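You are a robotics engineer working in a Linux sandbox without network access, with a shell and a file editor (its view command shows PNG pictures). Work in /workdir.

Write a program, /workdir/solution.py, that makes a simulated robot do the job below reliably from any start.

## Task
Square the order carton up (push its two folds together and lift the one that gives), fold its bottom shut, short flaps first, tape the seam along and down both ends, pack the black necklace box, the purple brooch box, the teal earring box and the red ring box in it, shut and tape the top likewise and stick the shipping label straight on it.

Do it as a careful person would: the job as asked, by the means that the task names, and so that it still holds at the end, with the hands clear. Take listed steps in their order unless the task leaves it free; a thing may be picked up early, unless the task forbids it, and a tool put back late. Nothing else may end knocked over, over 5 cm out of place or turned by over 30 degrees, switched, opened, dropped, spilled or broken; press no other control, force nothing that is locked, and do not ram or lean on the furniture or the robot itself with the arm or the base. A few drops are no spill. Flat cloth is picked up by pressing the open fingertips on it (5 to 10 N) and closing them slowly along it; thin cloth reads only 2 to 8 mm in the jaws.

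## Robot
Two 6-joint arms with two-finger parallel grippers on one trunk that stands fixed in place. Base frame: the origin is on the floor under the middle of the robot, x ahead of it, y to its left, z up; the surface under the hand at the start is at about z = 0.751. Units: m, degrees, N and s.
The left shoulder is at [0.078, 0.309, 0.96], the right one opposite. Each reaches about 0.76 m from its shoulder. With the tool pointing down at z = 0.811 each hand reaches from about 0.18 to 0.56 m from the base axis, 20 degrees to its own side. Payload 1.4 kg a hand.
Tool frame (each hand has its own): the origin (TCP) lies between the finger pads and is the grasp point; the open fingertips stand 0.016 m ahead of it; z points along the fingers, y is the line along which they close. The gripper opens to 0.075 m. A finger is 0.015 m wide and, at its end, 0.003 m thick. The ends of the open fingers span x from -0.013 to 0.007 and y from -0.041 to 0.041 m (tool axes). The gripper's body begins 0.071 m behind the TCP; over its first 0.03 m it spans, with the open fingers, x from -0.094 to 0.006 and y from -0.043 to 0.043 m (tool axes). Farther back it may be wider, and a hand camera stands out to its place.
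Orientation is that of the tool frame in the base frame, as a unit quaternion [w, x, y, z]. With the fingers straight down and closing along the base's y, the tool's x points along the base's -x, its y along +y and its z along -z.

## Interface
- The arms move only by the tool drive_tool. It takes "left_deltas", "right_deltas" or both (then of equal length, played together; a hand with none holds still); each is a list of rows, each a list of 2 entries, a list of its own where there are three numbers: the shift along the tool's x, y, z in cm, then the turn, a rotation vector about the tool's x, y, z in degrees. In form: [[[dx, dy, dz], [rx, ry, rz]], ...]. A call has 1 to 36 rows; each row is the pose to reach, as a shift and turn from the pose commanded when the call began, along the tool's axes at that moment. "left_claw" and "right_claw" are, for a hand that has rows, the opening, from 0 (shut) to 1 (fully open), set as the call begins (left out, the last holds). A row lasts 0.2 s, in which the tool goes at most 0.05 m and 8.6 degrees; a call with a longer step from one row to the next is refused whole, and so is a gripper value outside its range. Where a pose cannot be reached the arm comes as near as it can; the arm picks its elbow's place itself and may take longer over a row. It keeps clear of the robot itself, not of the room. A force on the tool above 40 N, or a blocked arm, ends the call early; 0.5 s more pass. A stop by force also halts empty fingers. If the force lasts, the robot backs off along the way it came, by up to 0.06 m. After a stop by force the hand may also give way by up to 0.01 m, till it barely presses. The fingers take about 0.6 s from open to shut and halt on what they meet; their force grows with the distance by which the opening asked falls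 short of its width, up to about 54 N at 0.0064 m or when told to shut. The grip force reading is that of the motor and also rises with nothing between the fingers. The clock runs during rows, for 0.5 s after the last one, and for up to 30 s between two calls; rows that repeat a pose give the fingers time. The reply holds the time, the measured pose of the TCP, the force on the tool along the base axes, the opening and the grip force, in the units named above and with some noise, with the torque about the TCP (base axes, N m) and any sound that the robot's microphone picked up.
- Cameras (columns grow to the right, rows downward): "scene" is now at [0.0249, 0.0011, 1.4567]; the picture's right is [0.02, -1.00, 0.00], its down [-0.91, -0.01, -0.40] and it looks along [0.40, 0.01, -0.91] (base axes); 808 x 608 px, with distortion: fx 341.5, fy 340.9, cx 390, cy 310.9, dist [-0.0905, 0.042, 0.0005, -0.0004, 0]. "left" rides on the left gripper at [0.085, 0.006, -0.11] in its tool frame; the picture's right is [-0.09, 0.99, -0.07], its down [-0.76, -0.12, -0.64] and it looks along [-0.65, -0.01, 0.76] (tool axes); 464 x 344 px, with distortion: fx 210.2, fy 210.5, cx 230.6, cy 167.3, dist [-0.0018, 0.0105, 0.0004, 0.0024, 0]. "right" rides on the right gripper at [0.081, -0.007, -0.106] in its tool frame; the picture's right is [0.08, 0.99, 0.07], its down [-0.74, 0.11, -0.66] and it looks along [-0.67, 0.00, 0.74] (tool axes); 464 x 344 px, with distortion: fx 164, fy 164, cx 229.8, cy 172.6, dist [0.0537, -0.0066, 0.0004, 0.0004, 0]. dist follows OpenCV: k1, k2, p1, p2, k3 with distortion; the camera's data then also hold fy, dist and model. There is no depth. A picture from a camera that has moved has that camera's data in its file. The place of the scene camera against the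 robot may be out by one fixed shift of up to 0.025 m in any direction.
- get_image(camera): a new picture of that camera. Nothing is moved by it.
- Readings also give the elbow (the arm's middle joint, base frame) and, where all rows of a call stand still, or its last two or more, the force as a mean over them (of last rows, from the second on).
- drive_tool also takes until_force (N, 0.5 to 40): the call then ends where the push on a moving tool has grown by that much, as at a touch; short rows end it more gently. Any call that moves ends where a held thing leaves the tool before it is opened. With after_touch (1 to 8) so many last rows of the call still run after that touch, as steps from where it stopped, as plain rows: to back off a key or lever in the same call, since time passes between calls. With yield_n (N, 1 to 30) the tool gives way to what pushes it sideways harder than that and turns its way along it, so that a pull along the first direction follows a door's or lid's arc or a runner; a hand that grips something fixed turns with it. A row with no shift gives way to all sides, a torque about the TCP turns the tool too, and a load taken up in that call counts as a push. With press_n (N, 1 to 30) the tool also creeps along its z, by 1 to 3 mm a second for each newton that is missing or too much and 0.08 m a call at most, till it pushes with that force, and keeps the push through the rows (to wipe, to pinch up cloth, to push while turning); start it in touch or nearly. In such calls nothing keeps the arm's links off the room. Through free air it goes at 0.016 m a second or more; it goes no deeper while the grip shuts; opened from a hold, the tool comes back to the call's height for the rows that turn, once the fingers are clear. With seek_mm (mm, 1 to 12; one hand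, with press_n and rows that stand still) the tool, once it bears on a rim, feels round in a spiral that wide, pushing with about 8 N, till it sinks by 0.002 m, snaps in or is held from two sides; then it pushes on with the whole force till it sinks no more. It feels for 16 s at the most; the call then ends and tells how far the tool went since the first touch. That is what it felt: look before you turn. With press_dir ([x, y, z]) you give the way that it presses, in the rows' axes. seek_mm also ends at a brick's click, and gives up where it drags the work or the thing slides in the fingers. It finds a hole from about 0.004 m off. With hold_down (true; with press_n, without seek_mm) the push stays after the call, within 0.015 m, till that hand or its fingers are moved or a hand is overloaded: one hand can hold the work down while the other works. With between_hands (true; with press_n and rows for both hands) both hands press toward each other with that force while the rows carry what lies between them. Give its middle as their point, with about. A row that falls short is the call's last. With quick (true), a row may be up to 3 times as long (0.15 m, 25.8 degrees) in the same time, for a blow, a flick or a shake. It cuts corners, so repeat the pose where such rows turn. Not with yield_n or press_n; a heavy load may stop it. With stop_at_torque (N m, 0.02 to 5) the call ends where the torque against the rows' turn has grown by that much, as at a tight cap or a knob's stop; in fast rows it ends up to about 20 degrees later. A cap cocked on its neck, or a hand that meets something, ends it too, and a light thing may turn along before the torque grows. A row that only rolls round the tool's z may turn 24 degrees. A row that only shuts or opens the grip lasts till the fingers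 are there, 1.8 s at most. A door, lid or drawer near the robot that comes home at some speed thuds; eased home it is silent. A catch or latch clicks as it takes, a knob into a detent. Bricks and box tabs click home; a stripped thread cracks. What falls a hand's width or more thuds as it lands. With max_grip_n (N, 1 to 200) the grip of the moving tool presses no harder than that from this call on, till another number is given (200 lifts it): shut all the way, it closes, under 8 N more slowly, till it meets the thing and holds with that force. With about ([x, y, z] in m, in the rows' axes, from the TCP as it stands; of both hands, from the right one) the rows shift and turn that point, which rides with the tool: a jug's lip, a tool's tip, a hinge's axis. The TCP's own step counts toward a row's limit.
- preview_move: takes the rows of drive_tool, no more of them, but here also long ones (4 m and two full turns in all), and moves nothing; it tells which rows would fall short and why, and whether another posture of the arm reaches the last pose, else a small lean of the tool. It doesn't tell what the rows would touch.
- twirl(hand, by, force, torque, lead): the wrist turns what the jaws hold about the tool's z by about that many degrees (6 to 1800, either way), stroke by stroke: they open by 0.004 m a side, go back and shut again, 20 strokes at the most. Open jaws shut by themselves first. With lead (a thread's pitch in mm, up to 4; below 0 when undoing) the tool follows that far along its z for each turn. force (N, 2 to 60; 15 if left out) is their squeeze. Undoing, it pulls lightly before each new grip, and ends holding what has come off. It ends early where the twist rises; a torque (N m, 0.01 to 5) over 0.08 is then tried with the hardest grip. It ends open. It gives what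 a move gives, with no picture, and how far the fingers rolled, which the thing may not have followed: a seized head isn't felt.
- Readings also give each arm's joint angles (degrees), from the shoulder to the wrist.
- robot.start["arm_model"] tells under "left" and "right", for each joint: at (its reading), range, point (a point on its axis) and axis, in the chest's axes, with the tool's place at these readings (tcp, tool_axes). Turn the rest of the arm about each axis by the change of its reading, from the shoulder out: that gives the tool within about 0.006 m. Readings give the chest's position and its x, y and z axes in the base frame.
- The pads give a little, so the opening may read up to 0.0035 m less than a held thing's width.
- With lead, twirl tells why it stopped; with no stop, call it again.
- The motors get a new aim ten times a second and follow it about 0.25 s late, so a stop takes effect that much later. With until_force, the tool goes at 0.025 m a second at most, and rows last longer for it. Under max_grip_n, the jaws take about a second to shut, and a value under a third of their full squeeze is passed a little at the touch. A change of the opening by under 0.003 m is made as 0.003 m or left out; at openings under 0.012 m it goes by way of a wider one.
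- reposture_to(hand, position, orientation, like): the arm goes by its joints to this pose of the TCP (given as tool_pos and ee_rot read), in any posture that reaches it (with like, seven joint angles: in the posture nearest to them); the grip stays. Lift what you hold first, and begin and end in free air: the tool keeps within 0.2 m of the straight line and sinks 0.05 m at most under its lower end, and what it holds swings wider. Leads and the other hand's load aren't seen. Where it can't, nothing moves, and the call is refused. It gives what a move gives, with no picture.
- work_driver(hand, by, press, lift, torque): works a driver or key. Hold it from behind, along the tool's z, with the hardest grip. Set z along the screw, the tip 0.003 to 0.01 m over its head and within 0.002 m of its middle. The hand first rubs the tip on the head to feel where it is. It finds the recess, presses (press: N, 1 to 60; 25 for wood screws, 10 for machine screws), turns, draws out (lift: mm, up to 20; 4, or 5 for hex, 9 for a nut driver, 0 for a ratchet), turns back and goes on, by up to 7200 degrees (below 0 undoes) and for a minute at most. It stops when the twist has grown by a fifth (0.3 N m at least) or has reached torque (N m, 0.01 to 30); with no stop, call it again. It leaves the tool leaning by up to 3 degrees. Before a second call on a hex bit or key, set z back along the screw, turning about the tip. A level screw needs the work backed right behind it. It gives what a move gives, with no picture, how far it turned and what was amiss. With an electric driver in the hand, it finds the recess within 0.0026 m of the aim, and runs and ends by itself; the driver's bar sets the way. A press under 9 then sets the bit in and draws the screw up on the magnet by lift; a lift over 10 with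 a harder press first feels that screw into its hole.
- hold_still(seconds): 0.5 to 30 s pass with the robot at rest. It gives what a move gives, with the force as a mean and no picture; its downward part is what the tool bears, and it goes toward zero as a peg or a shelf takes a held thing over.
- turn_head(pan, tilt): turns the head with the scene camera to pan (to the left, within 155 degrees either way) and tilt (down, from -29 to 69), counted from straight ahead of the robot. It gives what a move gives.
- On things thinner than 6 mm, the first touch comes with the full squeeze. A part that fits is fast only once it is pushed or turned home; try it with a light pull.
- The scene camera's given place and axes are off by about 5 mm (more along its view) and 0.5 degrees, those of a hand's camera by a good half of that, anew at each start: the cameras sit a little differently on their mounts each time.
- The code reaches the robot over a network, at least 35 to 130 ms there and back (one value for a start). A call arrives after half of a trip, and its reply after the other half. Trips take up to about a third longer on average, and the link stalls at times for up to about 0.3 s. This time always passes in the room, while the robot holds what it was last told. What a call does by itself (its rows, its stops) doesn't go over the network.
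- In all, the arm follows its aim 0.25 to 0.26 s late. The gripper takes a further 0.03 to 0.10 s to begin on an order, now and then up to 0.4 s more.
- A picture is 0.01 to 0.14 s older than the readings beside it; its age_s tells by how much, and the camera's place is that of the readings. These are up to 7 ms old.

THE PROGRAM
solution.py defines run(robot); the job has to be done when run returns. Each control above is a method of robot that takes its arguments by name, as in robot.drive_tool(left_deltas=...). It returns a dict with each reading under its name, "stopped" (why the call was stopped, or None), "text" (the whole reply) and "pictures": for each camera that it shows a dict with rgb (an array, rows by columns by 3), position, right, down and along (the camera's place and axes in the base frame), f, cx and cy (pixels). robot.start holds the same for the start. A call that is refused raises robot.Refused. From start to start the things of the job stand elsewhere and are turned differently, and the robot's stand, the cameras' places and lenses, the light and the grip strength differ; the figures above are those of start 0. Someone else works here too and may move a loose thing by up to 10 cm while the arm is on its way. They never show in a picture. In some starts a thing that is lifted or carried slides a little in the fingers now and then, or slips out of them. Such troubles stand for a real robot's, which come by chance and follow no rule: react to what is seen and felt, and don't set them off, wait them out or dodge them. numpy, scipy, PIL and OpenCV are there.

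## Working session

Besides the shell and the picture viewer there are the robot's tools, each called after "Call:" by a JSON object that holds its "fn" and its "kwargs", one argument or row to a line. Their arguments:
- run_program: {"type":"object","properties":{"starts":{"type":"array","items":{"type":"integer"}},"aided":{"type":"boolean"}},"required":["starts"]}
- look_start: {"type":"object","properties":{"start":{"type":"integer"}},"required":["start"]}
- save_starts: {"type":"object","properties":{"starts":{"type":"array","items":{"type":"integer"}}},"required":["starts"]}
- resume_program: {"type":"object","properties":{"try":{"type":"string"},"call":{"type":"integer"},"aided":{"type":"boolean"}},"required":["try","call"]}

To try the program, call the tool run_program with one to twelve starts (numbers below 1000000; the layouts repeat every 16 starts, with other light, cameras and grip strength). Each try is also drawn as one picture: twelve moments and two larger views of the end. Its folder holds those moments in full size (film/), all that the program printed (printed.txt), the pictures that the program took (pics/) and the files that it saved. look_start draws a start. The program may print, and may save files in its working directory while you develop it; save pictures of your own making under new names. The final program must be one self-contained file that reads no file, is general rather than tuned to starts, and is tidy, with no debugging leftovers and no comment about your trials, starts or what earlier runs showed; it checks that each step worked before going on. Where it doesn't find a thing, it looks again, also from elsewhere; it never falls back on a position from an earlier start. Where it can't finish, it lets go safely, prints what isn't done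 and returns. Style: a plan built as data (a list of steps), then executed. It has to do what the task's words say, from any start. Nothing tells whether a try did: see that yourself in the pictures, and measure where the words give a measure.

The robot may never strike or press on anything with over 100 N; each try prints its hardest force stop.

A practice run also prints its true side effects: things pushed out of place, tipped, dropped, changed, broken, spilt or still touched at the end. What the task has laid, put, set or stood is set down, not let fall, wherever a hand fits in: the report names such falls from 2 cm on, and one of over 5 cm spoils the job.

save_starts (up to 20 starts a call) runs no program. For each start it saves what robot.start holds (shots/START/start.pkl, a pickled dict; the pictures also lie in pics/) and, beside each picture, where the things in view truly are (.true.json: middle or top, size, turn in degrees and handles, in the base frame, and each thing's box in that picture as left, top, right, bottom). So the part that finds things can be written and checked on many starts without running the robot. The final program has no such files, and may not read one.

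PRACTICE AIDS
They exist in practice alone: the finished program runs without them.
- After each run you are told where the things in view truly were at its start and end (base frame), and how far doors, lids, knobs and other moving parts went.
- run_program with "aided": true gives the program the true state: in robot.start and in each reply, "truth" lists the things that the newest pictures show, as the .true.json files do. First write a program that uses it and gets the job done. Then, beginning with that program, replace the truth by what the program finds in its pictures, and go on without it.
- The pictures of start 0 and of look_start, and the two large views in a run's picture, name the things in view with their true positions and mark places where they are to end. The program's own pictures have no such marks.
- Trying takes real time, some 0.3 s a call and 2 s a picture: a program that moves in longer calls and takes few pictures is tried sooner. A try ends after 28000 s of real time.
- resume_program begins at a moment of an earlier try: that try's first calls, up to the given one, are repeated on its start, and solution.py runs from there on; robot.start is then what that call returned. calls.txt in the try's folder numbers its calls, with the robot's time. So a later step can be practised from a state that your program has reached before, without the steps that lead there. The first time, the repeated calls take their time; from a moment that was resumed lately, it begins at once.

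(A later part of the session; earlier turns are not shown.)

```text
truly, at the start (base frame, m): order carton middle [0.472, -0.063, 0.75], turned -109.0 degrees; black necklace box middle [0.342, 0.292, 0.762], turned 154.0 degrees; order carton inside top [0.433, -0.049, 0.824], turned -109.0 degrees; purple brooch box middle [0.351, 0.145, 0.764], turned -119.0 degrees; teal earring box middle [0.481, 0.152, 0.763], turned -81.0 degrees; red ring box middle [0.465, 0.256, 0.768], turned -65.0 degrees; shipping label middle [0.593, 0.178, 0.824], turned -82.0 degrees; order carton front bottom flap middle [0.393, -0.036, 0.75], turned to 0.0 degrees (shut 90.0, open 0.0); order carton back bottom flap middle [0.346, -0.173, 0.758], turned to 0.0 degrees (shut 90.0, open 0.0); order carton left bottom flap middle [0.406, -0.006, 0.756], turned to 0.0 degrees (shut 90.0, open 0.0); order carton back wall middle [0.426, -0.2, 0.758], turned to 178.0 degrees (shut 90.0, open 0.0); order carton left wall middle [0.483, -0.032, 0.756], turned to 2.0 degrees (shut 90.0, open 0.0); flower brooch middle [0.538, 0.578, 0.753], turned -173.0 degrees; order carton left top flap middle [0.559, -0.057, 0.756], turned to 0.0 degrees (shut 90.0, open 0.0); order carton front top flap middle [0.552, -0.089, 0.75], turned to 0.0 degrees (shut 90.0, open 0.0); order carton back top flap middle [0.506, -0.227, 0.758], turned to 0.0 degrees (shut 90.0, open 0.0)
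truly, at the end (base frame, m): order carton middle [0.41, -0.272, 0.797], turned 134.0 degrees; red ring box middle [0.496, -0.276, 0.775], turned 134.0 degrees; shipping label middle [0.451, -0.242, 0.846], turned -136.0 degrees; order carton front top flap middle [0.436, -0.246, 0.845], turned to 90.3 degrees (shut 90.0, open 0.0); order slip middle [0.563, 0.461, 0.749], turned -134.0 degrees; flower brooch middle [0.538, 0.578, 0.753], turned -173.0 degrees; order carton left top flap middle [0.509, -0.269, 0.841], turned to 90.0 degrees (shut 90.0, open 0.0); order carton left wall middle [0.535, -0.294, 0.797], turned to 87.3 degrees (shut 90.0, open 0.0); order carton right top flap middle [0.413, -0.166, 0.841], turned to 90.0 degrees (shut 90.0, open 0.0); order carton back top flap middle [0.485, -0.189, 0.845], turned to 90.3 degrees (shut 90.0, open 0.0); bead bracelet middle [0.546, 0.68, 0.755]; order carton right wall middle [0.386, -0.141, 0.797], turned to 87.3 degrees (shut 90.0, open 0.0)
truly, parts that move: order carton front bottom flap turns from 90 (shut) to 0 (open) degrees: 0 at the start, -4 to 90.4 on the way, 90.1 at the end; order carton back bottom flap turns from 90 (shut) to 0 (open) degrees: 0 at the start, -6.6 to 90.3 on the way, 90.1 at the end; order carton left bottom flap turns from 90 (shut) to 0 (open) degrees: 0 at the start, -0.3 to 165.9 on the way, 89.7 at the end; order carton back wall turns from 90 (shut) to 0 (open) degrees: 178 at the start, 45 to 178 on the way, 92.7 at the end; order carton left wall turns from 90 (shut) to 0 (open) degrees: 2 at the start, 2 to 135 on the way, 87.3 at the end; order carton left top flap turns from 90 (shut) to 0 (open) degrees: 0 at the start, -0.1 to 128.5 on the way, 90 at the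 end; order carton front top flap turns from 90 (shut) to 0 (open) degrees: 0 at the start, -1.3 to 90.3 on the way, 90.3 at the end; order carton back top flap turns from 90 (shut) to 0 (open) degrees: 0 at the start, -2.5 to 90.3 on the way, 90.3 at the end
The order is packed, taped and labelled.

start 334: the program ran to its end; ended at 867 s after 497 calls; force stops 0; side effects: none; picture: runs/100_start334/film.png
truly, at the start (base frame, m): order carton middle [0.486, -0.214, 0.757], turned -106.0 degrees; black necklace box middle [0.437, 0.129, 0.77], turned 14.0 degrees; order carton inside top [0.446, -0.202, 0.831], turned -106.0 degrees; purple brooch box middle [0.405, 0.022, 0.772], turned -95.0 degrees; teal earring box middle [0.542, 0.036, 0.771], turned -88.0 degrees; red ring box middle [0.607, 0.113, 0.776], turned -99.0 degrees; shipping label middle [0.685, -0.004, 0.831], turned -90.0 degrees; order carton back bottom flap middle [0.366, -0.331, 0.766], turned to 0.0 degrees (shut 90.0, open 0.0); order carton front bottom flap middle [0.405, -0.191, 0.757], turned to 0.0 degrees (shut 90.0, open 0.0); order carton left bottom flap middle [0.417, -0.161, 0.763], turned to 0.0 degrees (shut 90.0, open 0.0); order carton back wall middle [0.447, -0.353, 0.766], turned to 178.0 degrees (shut 90.0, open 0.0); order carton left wall middle [0.495, -0.182, 0.763], turned to 2.0 degrees (shut 90.0, open 0.0); order carton back top flap middle [0.528, -0.376, 0.766], turned to 0.0 degrees (shut 90.0, open 0.0); order carton front top flap middle [0.568, -0.236, 0.757], turned to 0.0 degrees (shut 90.0, open 0.0); order carton left top flap middle [0.573, -0.204, 0.763], turned to 0.0 degrees (shut 90.0, open 0.0)
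truly, at the end (base frame, m): order carton middle [0.42, -0.268, 0.805], turned 133.0 degrees; order carton inside top [0.473, -0.218, 0.763], turned 133.0 degrees; red ring box middle [0.501, -0.273, 0.782], turned 133.0 degrees; shipping label middle [0.459, -0.24, 0.854], turned -136.0 degrees; order carton front top flap middle [0.446, -0.243, 0.852], turned to 90.3 degrees (shut 90.0, open 0.0); red tape gun middle [0.536, -0.568, 0.785], turned -1.0 degrees; order carton left top flap middle [0.518, -0.267, 0.849], turned to 90.0 degrees (shut 90.0, open 0.0); order carton left wall middle [0.544, -0.293, 0.805], turned to 87.3 degrees (shut 90.0, open 0.0); order carton right top flap middle [0.425, -0.163, 0.849], turned to 90.0 degrees (shut 90.0, open 0.0); order carton back top flap middle [0.496, -0.187, 0.852], turned to 90.3 degrees (shut 90.0, open 0.0); order carton right wall middle [0.398, -0.138, 0.805], turned to 87.3 degrees (shut 90.0, open 0.0)
truly, parts that move: order carton back bottom flap turns from 90 (shut) to 0 (open) degrees: 0 at the start, -9 to 90.3 on the way, 90 at the end; order carton front bottom flap turns from 90 (shut) to 0 (open) degrees: 0 at the start, -0.8 to 90.3 on the way, 90 at the end; order carton left bottom flap turns from 90 (shut) to 0 (open) degrees: 0 at the start, 0 to 163.9 on the way, 89.8 at the end; order carton back wall turns from 90 (shut) to 0 (open) degrees: 178 at the start, 45 to 178 on the way, 92.7 at the end; order carton left wall turns from 90 (shut) to 0 (open) degrees: 2 at the start, 2 to 135 on the way, 87.3 at the end; order carton back top flap turns from 90 (shut) to 0 (open) degrees: 0 at the start, -1.9 to 90.3 on the way, 90.3 at the end; order carton front top flap turns from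 90 (shut) to 0 (open) degrees: 0 at the start, -1.2 to 90.3 on the way, 90.3 at the end; order carton left top flap turns from 90 (shut) to 0 (open) degrees: 0 at the start, -0.3 to 128.5 on the way, 90 at the end
The order is packed, taped and labelled.

start 335: the program ran to its end; ended at 774 s after 508 calls; force stops 0; side effects: none; picture: runs/100_start335/film.png
truly, at the start (base frame, m): order carton middle [0.456, -0.072, 0.743], turned -88.0 degrees; black necklace box middle [0.349, 0.254, 0.755], turned 80.0 degrees; order carton inside top [0.414, -0.074, 0.817], turned -88.0 degrees; purple brooch box middle [0.334, 0.165, 0.757], turned -141.0 degrees; teal earring box middle [0.449, 0.18, 0.756], turned -123.0 degrees; red ring box middle [0.473, 0.311, 0.761], turned -74.0 degrees; shipping label middle [0.594, 0.181, 0.816], turned -79.0 degrees; order carton left bottom flap middle [0.374, -0.043, 0.749], turned to 0.0 degrees (shut 90.0, open 0.0); order carton front bottom flap middle [0.372, -0.075, 0.743], turned to 0.0 degrees (shut 90.0, open 0.0); order carton left wall middle [0.454, -0.04, 0.749], turned to 2.0 degrees (shut 90.0, open 0.0); order carton back bottom flap middle [0.377, -0.22, 0.751], turned to 0.0 degrees (shut 90.0, open 0.0); order carton back wall middle [0.461, -0.217, 0.751], turned to 178.0 degrees (shut 90.0, open 0.0); order carton left top flap middle [0.535, -0.037, 0.749], turned to 0.0 degrees (shut 90.0, open 0.0); order carton front top flap middle [0.54, -0.069, 0.743], turned to 0.0 degrees (shut 90.0, open 0.0); label feeder middle [0.62, 0.186, 0.779], turned -79.0 degrees; order carton back top flap middle [0.545, -0.214, 0.751], turned to 0.0 degrees (shut 90.0, open 0.0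)
truly, at the end (base frame, m): order carton middle [0.335, -0.255, 0.79], turned 116.0 degrees; black necklace box middle [0.345, -0.204, 0.761], turned -161.0 degrees; order carton inside top [0.402, -0.223, 0.748], turned 116.0 degrees; purple brooch box middle [0.397, -0.164, 0.763], turned -156.0 degrees; teal earring box middle [0.456, -0.249, 0.762], turned -156.0 degrees; red ring box middle [0.477, 0.312, 0.761], turned -76.0 degrees; shipping label middle [0.594, 0.181, 0.816], turned -79.0 degrees; order carton front top flap middle [0.335, -0.255, 0.874], turned to -0.3 degrees (shut 90.0, open 0.0); order carton left top flap middle [0.447, -0.317, 0.871], turned to -0.7 degrees (shut 90.0, open 0.0); order carton left wall middle [0.447, -0.316, 0.79], turned to 87.9 degrees (shut 90.0, open 0.0); order slip middle [0.536, 0.469, 0.741], turned -84.0 degrees; flower brooch middle [0.518, 0.578, 0.746], turned -174.0 degrees; order carton left bottom flap middle [0.43, -0.284, 0.746], turned to 89.9 degrees (shut 90.0, open 0.0); order carton front bottom flap middle [0.368, -0.239, 0.743], turned to 90.2 degrees (shut 90.0, open 0.0); order carton back top flap middle [0.467, -0.186, 0.874], turned to -1.1 degrees (shut 90.0, open 0.0); red tape gun middle [0.548, -0.391, 0.77], turned 41.0 degrees
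truly, parts that move: order carton left bottom flap turns from 90 (shut) to 0 (open) degrees: 0 at the start, 0 to 163.8 on the way, 89.9 at the end; order carton front bottom flap turns from 90 (shut) to 0 (open) degrees: 0 at the start, -0.6 to 90.3 on the way, 90.2 at the end; order carton left wall turns from 90 (shut) to 0 (open) degrees: 2 at the start, 2 to 135 on the way, 87.9 at the end; order carton back bottom flap turns from 90 (shut) to 0 (open) degrees: 0 at the start, -15.9 to 90.3 on the way, 90.2 at the end; order carton back wall turns from 90 (shut) to 0 (open) degrees: 178 at the start, 45 to 178 on the way, 92.1 at the end; order carton left top flap turns from 90 (shut) to 0 (open) degrees: 0 at the start, -0.8 to 0 on the way, -0.7 at the end; order carton front top flap turns from 90 (shut) to 0 (open) degrees: 0 at the start, -1.1 to 6.7 on the way, -0.3 at the end; order carton back top flap turns from 90 (shut) to 0 (open) degrees: 0 at the start, -1.4 to 4.3 on the way, -1.1 at the end
Given up, because the red ring box is not between the fingers. Not done: pack the red ring box; shut and tape its top; stick the shipping label on it; leave the tape gun as it lay.

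start 321: the program ran to its end; ended at 870 s after 507 calls; force stops 0; side effects: none; picture: runs/100_start321/film.png
truly, at the start (base frame, m): order carton middle [0.395, -0.194, 0.748], turned -89.0 degrees; black necklace box middle [0.345, 0.16, 0.76], turned -179.0 degrees; order carton inside top [0.353, -0.194, 0.822], turned -89.0 degrees; purple brooch box middle [0.308, 0.044, 0.762], turned -125.0 degrees; teal earring box middle [0.43, 0.061, 0.761], turned -117.0 degrees; red ring box middle [0.457, 0.141, 0.766], turned -132.0 degrees; shipping label middle [0.533, 0.03, 0.822], turned -90.0 degrees; order carton left bottom flap middle [0.314, -0.162, 0.754], turned to 0.0 degrees (shut 90.0, open 0.0); order carton front bottom flap middle [0.311, -0.195, 0.748], turned to 0.0 degrees (shut 90.0, open 0.0); order carton left wall middle [0.395, -0.161, 0.754], turned to 2.0 degrees (shut 90.0, open 0.0); order carton back bottom flap middle [0.313, -0.34, 0.756], turned to 0.0 degrees (shut 90.0, open 0.0); order carton left top flap middle [0.475, -0.16, 0.754], turned to 0.0 degrees (shut 90.0, open 0.0); order carton back wall middle [0.397, -0.339, 0.756], turned to 178.0 degrees (shut 90.0, open 0.0); order carton front top flap middle [0.479, -0.193, 0.748], turned to 0.0 degrees (shut 90.0, open 0.0); order carton back top flap middle [0.481, -0.337, 0.756], turned to 0.0 degrees (shut 90.0, open 0.0); label feeder middle [0.559, 0.03, 0.784], turned -90.0 degrees
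truly, at the end (base frame, m): order carton middle [0.401, -0.265, 0.795], turned 133.0 degrees; order carton inside top [0.454, -0.214, 0.753], turned 133.0 degrees; red ring box middle [0.486, -0.27, 0.773], turned 44.0 degrees; shipping label middle [0.431, -0.23, 0.844], turned -137.0 degrees; red tape gun middle [0.451, -0.513, 0.775], turned 24.0 degrees; order carton front top flap middle [0.427, -0.239, 0.842], turned to 90.3 degrees (shut 90.0, open 0.0); flower brooch middle [0.569, 0.436, 0.751], turned 174.0 degrees; order slip middle [0.569, 0.321, 0.747], turned -91.0 degrees; order carton left top flap middle [0.499, -0.263, 0.839], turned to 90.0 degrees (shut 90.0, open 0.0); bead bracelet middle [0.599, 0.534, 0.753]; order carton left wall middle [0.526, -0.289, 0.795], turned to 87.4 degrees (shut 90.0, open 0.0); order carton right top flap middle [0.405, -0.16, 0.839], turned to 90.0 degrees (shut 90.0, open 0.0); order carton back top flap middle [0.477, -0.184, 0.843], turned to 90.3 degrees (shut 90.0, open 0.0); bracelet sleeve middle [0.506, -0.763, 0.752], turned -96.0 degrees; gift box lid middle [0.698, 0.419, 0.773], turned 177.0 degrees; order carton right wall middle [0.379, -0.134, 0.795], turned to 87.4 degrees (shut 90.0, open 0.0)
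truly, parts that move: order carton left bottom flap turns from 90 (shut) to 0 (open) degrees: 0 at the start, 0 to 164.7 on the way, 89.9 at the end; order carton front bottom flap turns from 90 (shut) to 0 (open) degrees: 0 at the start, -4.3 to 90.4 on the way, 90.1 at the end; order carton left wall turns from 90 (shut) to 0 (open) degrees: 2 at the start, 2 to 135 on the way, 87.4 at the end; order carton back bottom flap turns from 90 (shut) to 0 (open) degrees: 0 at the start, -23.4 to 90.3 on the way, 90 at the end; order carton left top flap turns from 90 (shut) to 0 (open) degrees: 0 at the start, 0 to 128.6 on the way, 90 at the end; order carton back wall turns from 90 (shut) to 0 (open) degrees: 178 at the start, 45 to 178 on the way, 92.6 at the end; order carton front top flap turns from 90 (shut) to 0 (open) degrees: 0 at the start, -0.8 to 90.4 on the way, 90.3 at the end; order carton back top flap turns from 90 (shut) to 0 (open) degrees: 0 at the start, -2.8 to 90.3 on the way, 90.3 at the end
The order is packed, taped and labelled.

start 324: the program ran to its end; ended at 864 s after 496 calls; force stops 0; side effects: none; picture: runs/100_start324/film.png
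truly, at the start (base frame, m): order carton middle [0.477, -0.191, 0.746], turned -85.0 degrees; black necklace box middle [0.321, 0.123, 0.758], turned 115.0 degrees; order carton inside top [0.435, -0.195, 0.82], turned -85.0 degrees; purple brooch box middle [0.253, 0.003, 0.76], turned 168.0 degrees; teal earring box middle [0.393, 0.051, 0.759], turned -87.0 degrees; red ring box middle [0.445, 0.149, 0.764], turned -36.0 degrees; shipping label middle [0.531, 0.06, 0.82], turned -84.0 degrees; order carton left bottom flap middle [0.393, -0.166, 0.752], turned to 0.0 degrees (shut 90.0, open 0.0); order carton front bottom flap middle [0.393, -0.199, 0.746], turned to 0.0 degrees (shut 90.0, open 0.0); order carton left wall middle [0.474, -0.159, 0.752], turned to 2.0 degrees (shut 90.0, open 0.0); order carton back bottom flap middle [0.407, -0.343, 0.754], turned to 0.0 degrees (shut 90.0, open 0.0); flower brooch middle [0.46, 0.455, 0.749], turned -174.0 degrees; order carton left top flap middle [0.554, -0.151, 0.752], turned to 0.0 degrees (shut 90.0, open 0.0); order carton back wall middle [0.491, -0.335, 0.754], turned to 178.0 degrees (shut 90.0, open 0.0); order carton front top flap middle [0.56, -0.183, 0.746], turned to 0.0 degrees (shut 90.0, open 0.0); order slip middle [0.482, 0.333, 0.745], turned -69.0 degrees
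truly, at the end (base frame, m): order carton middle [0.403, -0.26, 0.793], turned 133.0 degrees; order carton inside top [0.457, -0.21, 0.751], turned 133.0 degrees; red ring box middle [0.491, -0.269, 0.771], turned 133.0 degrees; shipping label middle [0.433, -0.228, 0.842], turned -138.0 degrees; flower brooch middle [0.46, 0.455, 0.749], turned -174.0 degrees; order slip middle [0.482, 0.333, 0.745], turned -69.0 degrees; bead bracelet middle [0.469, 0.557, 0.751]; red tape gun middle [0.499, -0.515, 0.773], turned 24.0 degrees; gift box lid middle [0.589, 0.464, 0.771], turned -171.0 degrees; order carton front top flap middle [0.43, -0.235, 0.841], turned to 90.3 degrees (shut 90.0, open 0.0); gift box middle [0.589, 0.464, 0.759], turned -171.0 degrees; order carton left top flap middle [0.502, -0.261, 0.837], turned to 90.0 degrees (shut 90.0, open 0.0); hang tag middle [0.603, 0.34, 0.745], turned -79.0 degrees; paid stamp middle [0.607, 0.581, 0.78], turned -84.0 degrees; order carton left wall middle [0.528, -0.287, 0.793], turned to 87.8 degrees (shut 90.0, open 0.0); order carton front bottom flap middle [0.43, -0.235, 0.746], turned to 90.0 degrees (shut 90.0, open 0.0)
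truly, parts that move: order carton left bottom flap turns from 90 (shut) to 0 (open) degrees: 0 at the start, 0 to 164 on the way, 89.9 at the end; order carton front bottom flap turns from 90 (shut) to 0 (open) degrees: 0 at the start, -1.9 to 90.4 on the way, 90 at the end; order carton left wall turns from 90 (shut) to 0 (open) degrees: 2 at the start, 2 to 135 on the way, 87.8 at the end; order carton back bottom flap turns from 90 (shut) to 0 (open) degrees: 0 at the start, -5.4 to 90.3 on the way, 90 at the end; order carton left top flap turns from 90 (shut) to 0 (open) degrees: 0 at the start, 0 to 128.5 on the way, 90 at the end; order carton back wall turns from 90 (shut) to 0 (open) degrees: 178 at the start, 45 to 178 on the way, 92.2 at the end; order carton front top flap turns from 90 (shut) to 0 (open) degrees: 0 at the start, -1.5 to 90.4 on the way, 90.3 at the end; eyelet press lever turns from 0 (shut) to 50 (open) degrees: -0 at the start, -0 to -0 on the way, -0 at the end
The order is packed, taped and labelled.

start 327: the program ran to its end; ended at 866 s after 493 calls; force stops 0; side effects: none; picture: runs/100_start327/film.png
truly, at the start (base frame, m): order carton middle [0.462, -0.236, 0.755], turned -105.0 degrees; black necklace box middle [0.317, 0.195, 0.767], turned -85.0 degrees; order carton inside top [0.421, -0.225, 0.829], turned -105.0 degrees; purple brooch box middle [0.315, 0.069, 0.769], turned -83.0 degrees; teal earring box middle [0.455, 0.046, 0.768], turned -87.0 degrees; red ring box middle [0.437, 0.135, 0.773], turned -79.0 degrees; shipping label middle [0.57, 0.08, 0.829], turned -85.0 degrees; order carton left bottom flap middle [0.392, -0.183, 0.761], turned to 0.0 degrees (shut 90.0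, open 0.0); order carton front bottom flap middle [0.381, -0.214, 0.755], turned to 0.0 degrees (shut 90.0, open 0.0); order carton back bottom flap middle [0.342, -0.353, 0.763], turned to 0.0 degrees (shut 90.0, open 0.0); order carton left wall middle [0.47, -0.204, 0.761], turned to 2.0 degrees (shut 90.0, open 0.0); order carton back wall middle [0.423, -0.376, 0.763], turned to 178.0 degrees (shut 90.0, open 0.0); order carton left top flap middle [0.548, -0.226, 0.761], turned to 0.0 degrees (shut 90.0, open 0.0); order carton front top flap middle [0.543, -0.258, 0.755], turned to 0.0 degrees (shut 90.0, open 0.0); flower brooch middle [0.506, 0.476, 0.758], turned -175.0 degrees; order slip middle [0.523, 0.356, 0.754], turned -37.0 degrees
truly, at the end (base frame, m): order carton middle [0.404, -0.267, 0.802], turned 135.0 degrees; red ring box middle [0.492, -0.272, 0.78], turned 45.0 degrees; shipping label middle [0.434, -0.233, 0.851], turned -136.0 degrees; flower brooch middle [0.506, 0.476, 0.758], turned -175.0 degrees; order slip middle [0.523, 0.356, 0.754], turned -37.0 degrees; order carton front top flap middle [0.43, -0.241, 0.849], turned to 90.3 degrees (shut 90.0, open 0.0); bead bracelet middle [0.517, 0.577, 0.759]; order carton left top flap middle [0.503, -0.263, 0.846], turned to 90.0 degrees (shut 90.0, open 0.0); red tape gun middle [0.552, -0.496, 0.782], turned 15.0 degrees; gift box lid middle [0.636, 0.482, 0.78], turned -172.0 degrees; order carton left wall middle [0.53, -0.288, 0.802], turned to 87.3 degrees (shut 90.0, open 0.0); gift box middle [0.636, 0.482, 0.768], turned -172.0 degrees; order carton right top flap middle [0.407, -0.162, 0.846], turned to 90.0 degrees (shut 90.0, open 0.0); order carton back top flap middle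 [0.479, -0.184, 0.85], turned to 90.3 degrees (shut 90.0, open 0.0); hang tag middle [0.647, 0.358, 0.754], turned -80.0 degrees; order carton right wall middle [0.38, -0.137, 0.802], turned to 87.3 degrees (shut 90.0, open 0.0)
truly, parts that move: order carton left bottom flap turns from 90 (shut) to 0 (open) degrees: 0 at the start, -0.2 to 165.9 on the way, 89.9 at the end; order carton front bottom flap turns from 90 (shut) to 0 (open) degrees: 0 at the start, -0.3 to 90.3 on the way, 90 at the end; order carton back bottom flap turns from 90 (shut) to 0 (open) degrees: 0 at the start, -10.7 to 90.3 on the way, 90 at the end; order carton left wall turns from 90 (shut) to 0 (open) degrees: 2 at the start, 2 to 135 on the way, 87.3 at the end; order carton back wall turns from 90 (shut) to 0 (open) degrees: 178 at the start, 45 to 178 on the way, 92.7 at the end; order carton left top flap turns from 90 (shut) to 0 (open) degrees: 0 at the start, -0.2 to 128.6 on the way, 90 at the end; order carton front top flap turns from 90 (shut) to 0 (open) degrees: 0 at the start, -1.2 to 90.3 on the way, 90.3 at the end; order carton back top flap turns from 90 (shut) to 0 (open) degrees: 0 at the start, -3.6 to 90.3 on the way, 90.3 at the end
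The order is packed, taped and labelled.

start 329: the program ran to its end; ended at 899 s after 542 calls; force stops 0; side effects: none; picture: runs/100_start329/film.png
truly, at the start (base frame, m): order carton middle [0.489, -0.088, 0.746], turned -124.0 degrees; black necklace box middle [0.378, 0.259, 0.759], turned -107.0 degrees; order carton inside top [0.454, -0.065, 0.82], turned -124.0 degrees; purple brooch box middle [0.32, 0.173, 0.761], turned -134.0 degrees; teal earring box middle [0.445, 0.169, 0.76], turned -94.0 degrees; red ring box middle [0.499, 0.29, 0.765], turned -102.0 degrees; shipping label middle [0.582, 0.181, 0.82], turned -88.0 degrees; order carton back bottom flap middle [0.339, -0.162, 0.755], turned to 0.0 degrees (shut 90.0, open 0.0); order carton front bottom flap middle [0.419, -0.041, 0.746], turned to 0.0 degrees (shut 90.0, open 0.0); order carton left bottom flap middle [0.44, -0.016, 0.752], turned to 0.0 degrees (shut 90.0, open 0.0); order carton back wall middle [0.409, -0.209, 0.755], turned to 178.0 degrees (shut 90.0, open 0.0); order carton left wall middle [0.507, -0.061, 0.752], turned to 2.0 degrees (shut 90.0, open 0.0); flower brooch middle [0.577, 0.583, 0.749], turned -180.0 degrees; order carton back top flap middle [0.479, -0.255, 0.755], turned to 0.0 degrees (shut 90.0, open 0.0); order slip middle [0.583, 0.473, 0.745], turned -90.0 degrees; order carton front top flap middle [0.559, -0.135, 0.746], turned to 0.0 degrees (shut 90.0, open 0.0)
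truly, at the end (base frame, m): order carton middle [0.385, -0.266, 0.794], turned 135.0 degrees; red ring box middle [0.477, -0.274, 0.771], turned -133.0 degrees; shipping label middle [0.424, -0.232, 0.843], turned -135.0 degrees; order carton front top flap middle [0.411, -0.241, 0.841], turned to 90.3 degrees (shut 90.0, open 0.0); order slip middle [0.583, 0.473, 0.745], turned -90.0 degrees; order carton left top flap middle [0.486, -0.264, 0.838], turned to 90.0 degrees (shut 90.0, open 0.0); flower brooch middle [0.577, 0.583, 0.749], turned -180.0 degrees; order carton left wall middle [0.512, -0.29, 0.794], turned to 89.3 degrees (shut 90.0, open 0.0); order carton right top flap middle [0.389, -0.164, 0.838], turned to 90.0 degrees (shut 90.0, open 0.0); red tape gun middle [0.557, -0.393, 0.774], turned 45.0 degrees; order carton back top flap middle [0.464, -0.187, 0.841], turned to 90.3 degrees (shut 90.0, open 0.0); label feeder middle [0.607, 0.182, 0.782], turned -88.0 degrees
truly, parts that move: order carton back bottom flap turns from 90 (shut) to 0 (open) degrees: 0 at the start, -5.1 to 90.5 on the way, 90.2 at the end; order carton front bottom flap turns from 90 (shut) to 0 (open) degrees: 0 at the start, -2.6 to 90.6 on the way, 90.2 at the end; order carton left bottom flap turns from 90 (shut) to 0 (open) degrees: 0 at the start, 0 to 162.7 on the way, 90 at the end; order carton back wall turns from 90 (shut) to 0 (open) degrees: 178 at the start, 45 to 178 on the way, 90.7 at the end; order carton left wall turns from 90 (shut) to 0 (open) degrees: 2 at the start, 2 to 135 on the way, 89.3 at the end; order carton back top flap turns from 90 (shut) to 0 (open) degrees: 0 at the start, -2.6 to 90.3 on the way, 90.3 at the end; order carton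 front top flap turns from 90 (shut) to 0 (open) degrees: 0 at the start, -0.3 to 90.4 on the way, 90.3 at the end; order carton left top flap turns from 90 (shut) to 0 (open) degrees: 0 at the start, 0 to 128.4 on the way, 90 at the end
The order is packed, taped and labelled.

start 331: the program ran to its end; ended at 888 s after 524 calls; force stops 0; side effects: none; picture: runs/100_start331/film.png
truly, at the start (base frame, m): black necklace box middle [0.503, 0.251, 0.767], turned 124.0 degrees; order carton inside top [0.503, -0.051, 0.829], turned -135.0 degrees; purple brooch box middle [0.437, 0.13, 0.769], turned 19.0 degrees; teal earring box middle [0.532, 0.101, 0.768], turned -110.0 degrees; red ring box middle [0.6, 0.167, 0.773], turned -106.0 degrees; shipping label middle [0.689, 0.094, 0.828], turned -95.0 degrees; order carton back bottom flap middle [0.371, -0.123, 0.763], turned to 0.0 degrees (shut 90.0, open 0.0); order carton right bottom flap middle [0.35, -0.149, 0.757], turned to -0.0 degrees (shut 90.0, open 0.0); order carton back wall middle [0.431, -0.183, 0.763], turned to 178.0 degrees (shut 90.0, open 0.0); order carton front bottom flap middle [0.474, -0.021, 0.755], turned to 0.0 degrees (shut 90.0, open 0.0); order carton left bottom flap middle [0.499, 0.0, 0.761], turned to 0.0 degrees (shut 90.0, open 0.0); order carton back top flap middle [0.49, -0.242, 0.763], turned to 0.0 degrees (shut 90.0, open 0.0); order carton left wall middle [0.556, -0.057, 0.761], turned to 2.0 degrees (shut 90.0, open 0.0); order carton front top flap middle [0.593, -0.14, 0.755], turned to 0.0 degrees (shut 90.0, open 0.0); order carton left top flap middle [0.613, -0.115, 0.761], turned to 0.0 degrees (shut 90.0, open 0.0)
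truly, at the end (base frame, m): order carton middle [0.425, -0.265, 0.802], turned 134.0 degrees; red ring box middle [0.509, -0.27, 0.779], turned 44.0 degrees; shipping label middle [0.459, -0.231, 0.851], turned -136.0 degrees; order carton front top flap middle [0.452, -0.24, 0.849], turned to 90.3 degrees (shut 90.0, open 0.0); red tape gun middle [0.547, -0.442, 0.782], turned 13.0 degrees; order carton left top flap middle [0.525, -0.263, 0.846], turned to 90.0 degrees (shut 90.0, open 0.0); order carton right top flap middle [0.429, -0.161, 0.846], turned to 90.0 degrees (shut 90.0, open 0.0); order carton left wall middle [0.551, -0.289, 0.802], turned to 88.4 degrees (shut 90.0, open 0.0); order carton back top flap middle [0.503, -0.185, 0.849], turned to 90.3 degrees (shut 90.0, open 0.0)
truly, parts that move: order carton back bottom flap turns from 90 (shut) to 0 (open) degrees: 0 at the start, -4.9 to 90.3 on the way, 90.1 at the end; order carton right bottom flap turns from 90 (shut) to 0 (open) degrees: -0 at the start, -1.3 to 164.8 on the way, 89.7 at the end; order carton back wall turns from 90 (shut) to 0 (open) degrees: 178 at the start, 45 to 178 on the way, 91.6 at the end; order carton front bottom flap turns from 90 (shut) to 0 (open) degrees: 0 at the start, -0.9 to 90.4 on the way, 90 at the end; order carton left bottom flap turns from 90 (shut) to 0 (open) degrees: 0 at the start, 0 to 162.8 on the way, 89.7 at the end; order carton back top flap turns from 90 (shut) to 0 (open) degrees: 0 at the start, -3.5 to 90.3 on the way, 90.3 at the end; order carton left wall turns from 90 (shut) to 0 (open) degrees: 2 at the start, 2 to 135 on the way, 88.4 at the end; order carton front top flap turns from 90 (shut) to 0 (open) degrees: 0 at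 the start, -1 to 90.3 on the way, 90.3 at the end
The order is packed, taped and labelled.

start 332: the program ran to its end; ended at 816 s after 483 calls; force stops 0; side effects: none; picture: runs/100_start332/film.png
truly, at the start (base frame, m): black necklace box middle [0.356, 0.255, 0.756], turned -67.0 degrees; order carton inside top [0.46, -0.052, 0.817], turned -98.0 degrees; purple brooch box middle [0.378, 0.132, 0.758], turned -14.0 degrees; teal earring box middle [0.491, 0.148, 0.757], turned -79.0 degrees; red ring box middle [0.484, 0.244, 0.762], turned -101.0 degrees; shipping label middle [0.602, 0.173, 0.817], turned -91.0 degrees; order carton front bottom flap middle [0.419, -0.046, 0.743], turned to 0.0 degrees (shut 90.0, open 0.0); order carton left bottom flap middle [0.426, -0.014, 0.749], turned to 0.0 degrees (shut 90.0, open 0.0); order carton back bottom flap middle [0.4, -0.19, 0.752], turned to 0.0 degrees (shut 90.0, open 0.0); order carton left wall middle [0.506, -0.025, 0.749], turned to 2.0 degrees (shut 90.0, open 0.0); order carton back wall middle [0.483, -0.201, 0.752], turned to 178.0 degrees (shut 90.0, open 0.0); label feeder middle [0.628, 0.172, 0.779], turned -91.0 degrees; order carton left top flap middle [0.587, -0.036, 0.749], turned to 0.0 degrees (shut 90.0, open 0.0); order carton front top flap middle [0.586, -0.068, 0.743], turned to 0.0 degrees (shut 90.0, open 0.0); order carton back top flap middle [0.567, -0.212, 0.752], turned to 0.0 degrees (shut 90.0, open 0.0); order slip middle [0.56, 0.454, 0.742], turned -145.0 degrees
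truly, at the end (base frame, m): order carton middle [0.4, -0.264, 0.791], turned 133.0 degrees; order carton inside top [0.454, -0.213, 0.749], turned 133.0 degrees; red ring box middle [0.483, -0.27, 0.768], turned 134.0 degrees; shipping label middle [0.435, -0.229, 0.84], turned -136.0 degrees; order carton front top flap middle [0.427, -0.239, 0.838], turned to 90.3 degrees (shut 90.0, open 0.0); order carton left top flap middle [0.498, -0.263, 0.835], turned to 90.0 degrees (shut 90.0, open 0.0); order slip middle [0.56, 0.454, 0.742], turned -145.0 degrees; flower brooch middle [0.552, 0.572, 0.747], turned -175.0 degrees; order carton left wall middle [0.525, -0.288, 0.791], turned to 87.3 degrees (shut 90.0, open 0.0); order carton right top flap middle [0.405, -0.159, 0.835], turned to 90.0 degrees (shut 90.0, open 0.0); order carton back top flap middle [0.476, -0.183, 0.838], turned to 90.3 degrees (shut 90.0, open 0.0); order carton right wall middle [0.378, -0.133, 0.791], turned to 87.3 degrees (shut 90.0, open 0.0); red tape gun middle [0.597, -0.409, 0.771], turned 2.0 degrees; bead bracelet middle [0.564, 0.673, 0.748]
truly, parts that move: order carton front bottom flap turns from 90 (shut) to 0 (open) degrees: 0 at the start, -2.8 to 90.3 on the way, 90.1 at the end; order carton left bottom flap turns from 90 (shut) to 0 (open) degrees: 0 at the start, 0 to 163.6 on the way, 89.7 at the end; order carton back bottom flap turns from 90 (shut) to 0 (open) degrees: 0 at the start, -5.9 to 90.3 on the way, 90.1 at the end; order carton left wall turns from 90 (shut) to 0 (open) degrees: 2 at the start, 2 to 135 on the way, 87.3 at the end; order carton back wall turns from 90 (shut) to 0 (open) degrees: 178 at the start, 45 to 178 on the way, 92.7 at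 the end; order carton left top flap turns from 90 (shut) to 0 (open) degrees: 0 at the start, -0.2 to 128.5 on the way, 90 at the end; order carton front top flap turns from 90 (shut) to 0 (open) degrees: 0 at the start, -0.4 to 90.3 on the way, 90.3 at the end; order carton back top flap turns from 90 (shut) to 0 (open) degrees: 0 at the start, -1.5 to 90.3 on the way, 90.3 at the end
The order is packed, taped and labelled.
```

```bash
cd /workdir && cat dev/pack.py && ls runs/100_start335 && ls runs/100_start335/pics | tail -60 && tail -90 runs/100_start335/calls.txt | cut -c1-200
```

```text
# ---------------------------------------------------------------- packing

# Where a box is set down in the carton (along, across), at which end the hand's camera is, the hand's pitch and lean,
# the grip's offset from the box's middle, and how far the box is then slid across.
Slot = namedtuple("Slot", "along across end pitch lean offset slide")
SLOTS = {"black necklace box": Slot(-0.03, 0.01, -1, 16, 11, -0.007, -0.052),
         "purple brooch box": Slot(-0.048, 0.02, -1, 15, 17, -0.02, 0),
         "teal earring box": Slot(0.052, 0.015, 1, 17, 13, -0.014, 0.03),
         "red ring box": Slot(0.068, -0.014, 1, 7, -7, -0.003, 0)}
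BOX_GRIP, BOX_ROOM = 18, 0.022


def box_grasp(box, way, pitch, offset, lean=0.0, deep=0.0):
    R = turn(Z, way) @ box.R
    return box.p + R @ [offset, 0, box.size[2] / 2 - deep], R @ turn(X, lean) @ turn(Y, -pitch) @ frame(-Z, x=X)


def grasp_ways(box):
    return range(0, 360, 90 if box.size[0] == box.size[1] else 180)


def grasp_cost(job, hand, name, box, pose):
    room = job.room
    others, table = room.blocks([name, "table"]), np.array(room.things["table"])
    return sum(room.squeeze({hand: p}, min(FULL_GAP, box.size[1] + BOX_ROOM), others, 0.015, table) for p in (pose, raised(pose, 0.06)))


def grasp_to_pack(job, name, box):
    holds = [(way, SLOTS[name].pitch, SLOTS[name].offset, 0, -0.002) for way in grasp_ways(box)]
    return min((grasp_cost(job, "right", name, box, box_grasp(box, *hold)), hold) for hold in holds)


def grasp_to_pass(job, name, box, hand="left"):
    found = [(tune(lambda x: grasp_cost(job, hand, name, box, box_grasp(box, way, *x)),
                   [-10, 0, 0], [15, (box.size[0] - 0.04) / 6, 5], 4, 12), way) for way in grasp_ways(box)]
    return min((cost, (way, *x)) for (x, cost), way in found)


def check_held(job, hand, name):
    check(abs(job.arm[hand].gap + 0.001 - job.things[name].size[1]) < 0.005, f"the {name} is not between the fingers")


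def pick_box(job, hand, name, choose):
    for _ in range(4):
        box = job.things[name]
        job.hold = choose(job, name, box)[1]
        job.go(hand, raised(box_grasp(box, *job.hold), 0.06), min(FULL_GAP, box.size[1] + BOX_ROOM))
        seen = see_box(job, name, hand)
        box = job.note(name, max((seen.shifted([0, 0, way]) for way in grasp_ways(seen)), key=lambda alike: np.sum(alike.R * box.R)))
        pose = box_grasp(box, *job.hold)
        if (np.array(apart(raised(pose, 0.06), job.arm[hand].aim)) < [0.01, 8]).all():
            break
    else:
        raise Trouble(f"the {name} does not lie still")
    job.move({hand: [raised(pose, 0.035), pose]}, step=0.015)
    job.jaws(hand, 0, max_grip_n=BOX_GRIP)
    check_held(job, hand, name)
    job.room.carry(hand, name)
    job.move({hand: raised(pose, 0.05)}, step=0.015)


def set_box_down(job, hand, usual=None, handy=False):
    """Set the held box down near a place (x, y, yaw), or near where it was; if handy, so that the right hand can pack it."""
    name = job.room.carried[hand]
    box, (way, *hold) = job.things[name], job.hold[:3]

    def laid(x):
        return Block([x[0], x[1], box.p[2]], turn(Z, x[2]), box.size)

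    def cost(x):
        return (grasp_cost(job, hand, name, laid(x), box_grasp(laid(x), 0, *hold)) + 3 * job.crowding(laid(x), name)
                + (handy and grasp_to_pack(job, name, laid(x))[0]))

    x, _ = tune(cost, usual or [*box.p[:2], bearing(box.R[:, 0]) + way], [0.03, 0.035, 20], 6, 20)
    pose = box_grasp(laid(x), 0, *hold)
    job.go(hand, raised(pose, 0.05))
    check_held(job, hand, name)
    job.move({hand: pose}, step=0.012)
    job.jaws(hand, box.size[1] + 0.018, max_grip_n=200)
    job.room.drop(hand)
    job.note(name, laid(x))
    job.move({hand: raised(pose, 0.05)})
    job.park(hand)
    see_box(job, name)


def make_room(job):
    """Put aside the boxes that lie where the carton is to be squared up."""
    needed = Block([*FOR_SQUARING[:2], job.room.level], turn(Z, FOR_SQUARING[2]), [LENGTH, WIDTH, DEPTH]).blocks()
    for name in BOXES:
        if distances(filled(job.things[name].blocks()), needed).min() < 0.02:
            pick_box(job, "left", name, grasp_to_pass)
            set_box_down(job, "left", [0.37, 0.2, 180])


def is_inside(carton, box):
    return (np.abs((box.p - carton.p) @ carton.R)[:2] < [LENGTH / 2, WIDTH / 2]).all()


def find_in_carton(job, name, view, up=0.0):
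    score, box = find_box(view, name, job.things[name].size, job.carton.p * LEVEL + (job.room.level + 2 * CARD + up) * Z, LENGTH / 2)
    return score * is_inside(job.carton, box), box


def is_packed(job, name):
    if name in job.room.things or name in job.fallen:
        return False
    try:
        return bool(see(job, name, partial(find_in_carton, job, name), 1.3, job.carton.p, "right"))
    except Trouble:
        return False
    finally:
        job.park("right")


def take_out_fallen_box(job, name):
    """A box that has slipped from the fingers into the carton is taken out again, to be packed properly."""
    if name not in job.fallen:
        return
    job.fallen.remove(name)
    view = look_down_on(job, "right", job.carton.p)
    score, box = best(find_in_carton(job, name, view, up) for up in (0, 0.03))
    note_seen(job, name, score, box, view, np.hstack(grasp_to_pass(job, name, box, "right")))
    if score < 1.5:
        return
    check(grasp_to_pass(job, name, box, "right")[0] < 9, f"the {name} cannot be taken up again")
    try:
        job.note(name, box)
        pick_box(job, "right", name, partial(grasp_to_pass, hand="right"))
    finally:
        job.room.things.pop(name, None)
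    set_box_down(job, "right", beside_carton(job), handy=True)


def beside_carton(job):
    return [0.39, job.carton.p[1] + 0.23, 130]


def pack_box(job, name):
    slot, c = SLOTS[name], job.carton
    if grasp_to_pack(job, name, see_box(job, name))[0] > 2:
        pick_box(job, "left", name, grasp_to_pass)
        set_box_down(job, "left", beside_carton(job), handy=True)
    pick_box(job, "right", name, grasp_to_pack)
    _, width, height = job.things[name].size

    def inside(along, across, up, lean, behind):
        R = turn(X, lean)
        return (c.p + c.R @ ([along, across, up - DEPTH / 2 - 0.002] + R[:, 2] * behind),
                c.R @ R @ turn(Y, -slot.end * slot.pitch) @ frame(-Z, x=slot.end * X))

    def fingertip(across, up=0.0):
        return inside(slot.along - slot.end * 0.006, across, height - 0.004 + up, 3 + 280 * across, TIP[2])

    along, low = slot.along + slot.end * slot.offset, 0.013 + abs(math.sin(math.radians(slot.lean))) * width / 2 + height / 2
    way_in = [inside(*key, height / 2 + 0.002) for key in (
        (along - 0.1 * slot.along, 0, 0.19 + height / 2, 8), (along, slot.across / 2, low + 0.07, (slot.lean + 8) / 2),
        (along, slot.across, low + 0.025, slot.lean), (along, slot.across, low, slot.lean))]
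    job.go("right", way_in[0])
    check_held(job, "right", name)
    check_unmoved(job)
    job.move({"right": way_in[1:]}, step=0.012)
    job.jaws("right", width + 0.011, max_grip_n=200)
    job.room.drop("right")
    job.move({"right": way_in[2]}, step=0.012)
    if slot.slide:
        side = np.sign(slot.slide)
        first, last = slot.across - side * (width / 2 + 0.011), slot.across + slot.slide - side * (width / 2 + 0.004)
        job.move({"right": fingertip(slot.across, 0.026)}, step=0.01)
        job.jaws("right", 0)
        job.move({"right": [fingertip(first, 0.026), fingertip(first)]}, step=0.01)
        if side > 0:
            job.move({"right": [fingertip(last), fingertip(last - 0.006, 0.025)]}, step=0.01)
        else:
            for k in (0.35, 0.7, 1):
                spread = inside(slot.along + 0.006, first + k * (0.016 - first), height - 0.004, 13 - 5 * k, TIP[2])
                job.move({"right": spread}, step=0.004, claws={"right": 0.95 * k})
            job.jaws("right", 0.03)
    job.move({"right": way_in[1::-1]}, step=0.02)
calls.txt
film
film.png
pics
printed.txt
solution.py
461_scene.json
461_scene.png
464_right.json
464_right.png
466_scene.json
466_scene.png
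467_scene.json
467_scene.png
469_left.json
469_left.png
471_left.json
471_left.png
479_scene.json
479_scene.png
480_scene.json
480_scene.png
481_scene.json
481_scene.png
484_right.json
484_right.png
486_scene.json
486_scene.png
487_scene.json
487_scene.png
489_left.json
489_left.png
491_left.json
491_left.png
499_scene.json
499_scene.png
500_scene.json
500_scene.png
501_scene.json
501_scene.png
504_right.json
504_right.png
506_scene.json
506_scene.png
507_scene.json
507_scene.png
509_left.json
509_left.png
511_left.json
511_left.png
519_scene.json
519_scene.png
520_scene.json
520_scene.png
521_scene.json
521_scene.png
524_right.json
524_right.png
526_scene.json
526_scene.png
527_scene.json
527_scene.png
529_left.json
529_left.png
531_left.json
531_left.png
419 657.8 s get_image
420 658.9 s drive_tool
421 659.0 s get_image
422 660.7 s drive_tool
423 665.0 s drive_tool
424 666.1 s hold_still
425 667.2 s drive_tool
426 668.1 s drive_tool
427 669.3 s drive_tool
428 671.3 s drive_tool
429 671.3 s get_image
430 672.7 s get_image
431 673.1 s get_image
432 677.0 s drive_tool
433 677.8 s drive_tool
434 677.8 s get_image
435 680.5 s drive_tool
436 680.8 s get_image
437 682.4 s get_image
438 684.5 s drive_tool
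439 684.6 s get_image
440 685.5 s drive_tool
441 685.5 s get_image
442 687.2 s drive_tool
443 689.0 s drive_tool
444 690.0 s hold_still
445 691.2 s drive_tool
446 692.1 s drive_tool
447 693.3 s drive_tool
448 695.4 s drive_tool
449 695.4 s get_image
450 696.8 s get_image
451 697.2 s get_image
452 700.9 s drive_tool
453 701.6 s drive_tool
454 701.7 s get_image
455 704.3 s drive_tool
456 704.6 s get_image
457 706.0 s get_image
458 708.2 s drive_tool
459 708.2 s get_image
460 709.1 s drive_tool
461 709.2 s get_image
462 710.9 s drive_tool
463 715.2 s drive_tool
464 716.2 s hold_still
465 717.4 s drive_tool
466 718.3 s drive_tool
467 719.5 s drive_tool
468 721.5 s drive_tool
469 721.5 s get_image
470 723.0 s get_image
471 723.4 s get_image
472 727.0 s drive_tool
473 727.8 s drive_tool
474 727.8 s get_image
475 730.5 s drive_tool
476 730.8 s get_image
477 732.0 s get_image
478 734.2 s drive_tool
479 734.2 s get_image
480 735.1 s drive_tool
481 735.2 s get_image
482 736.8 s drive_tool
483 741.2 s drive_tool
484 742.2 s hold_still
485 743.4 s drive_tool
486 744.1 s drive_tool
487 745.2 s drive_tool
488 747.2 s drive_tool
489 747.3 s get_image
490 748.6 s get_image
491 749.0 s get_image
492 752.8 s drive_tool
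493 753.5 s drive_tool
494 753.5 s get_image
495 756.2 s drive_tool
496 756.5 s get_image
497 757.9 s get_image
498 760.0 s drive_tool
499 760.1 s get_image
500 761.0 s drive_tool
501 761.0 s get_image
502 762.7 s drive_tool
503 767.1 s drive_tool
504 768.1 s hold_still
505 769.3 s drive_tool
506 770.2 s drive_tool
507 771.4 s drive_tool
508 773.5 s drive_tool
```

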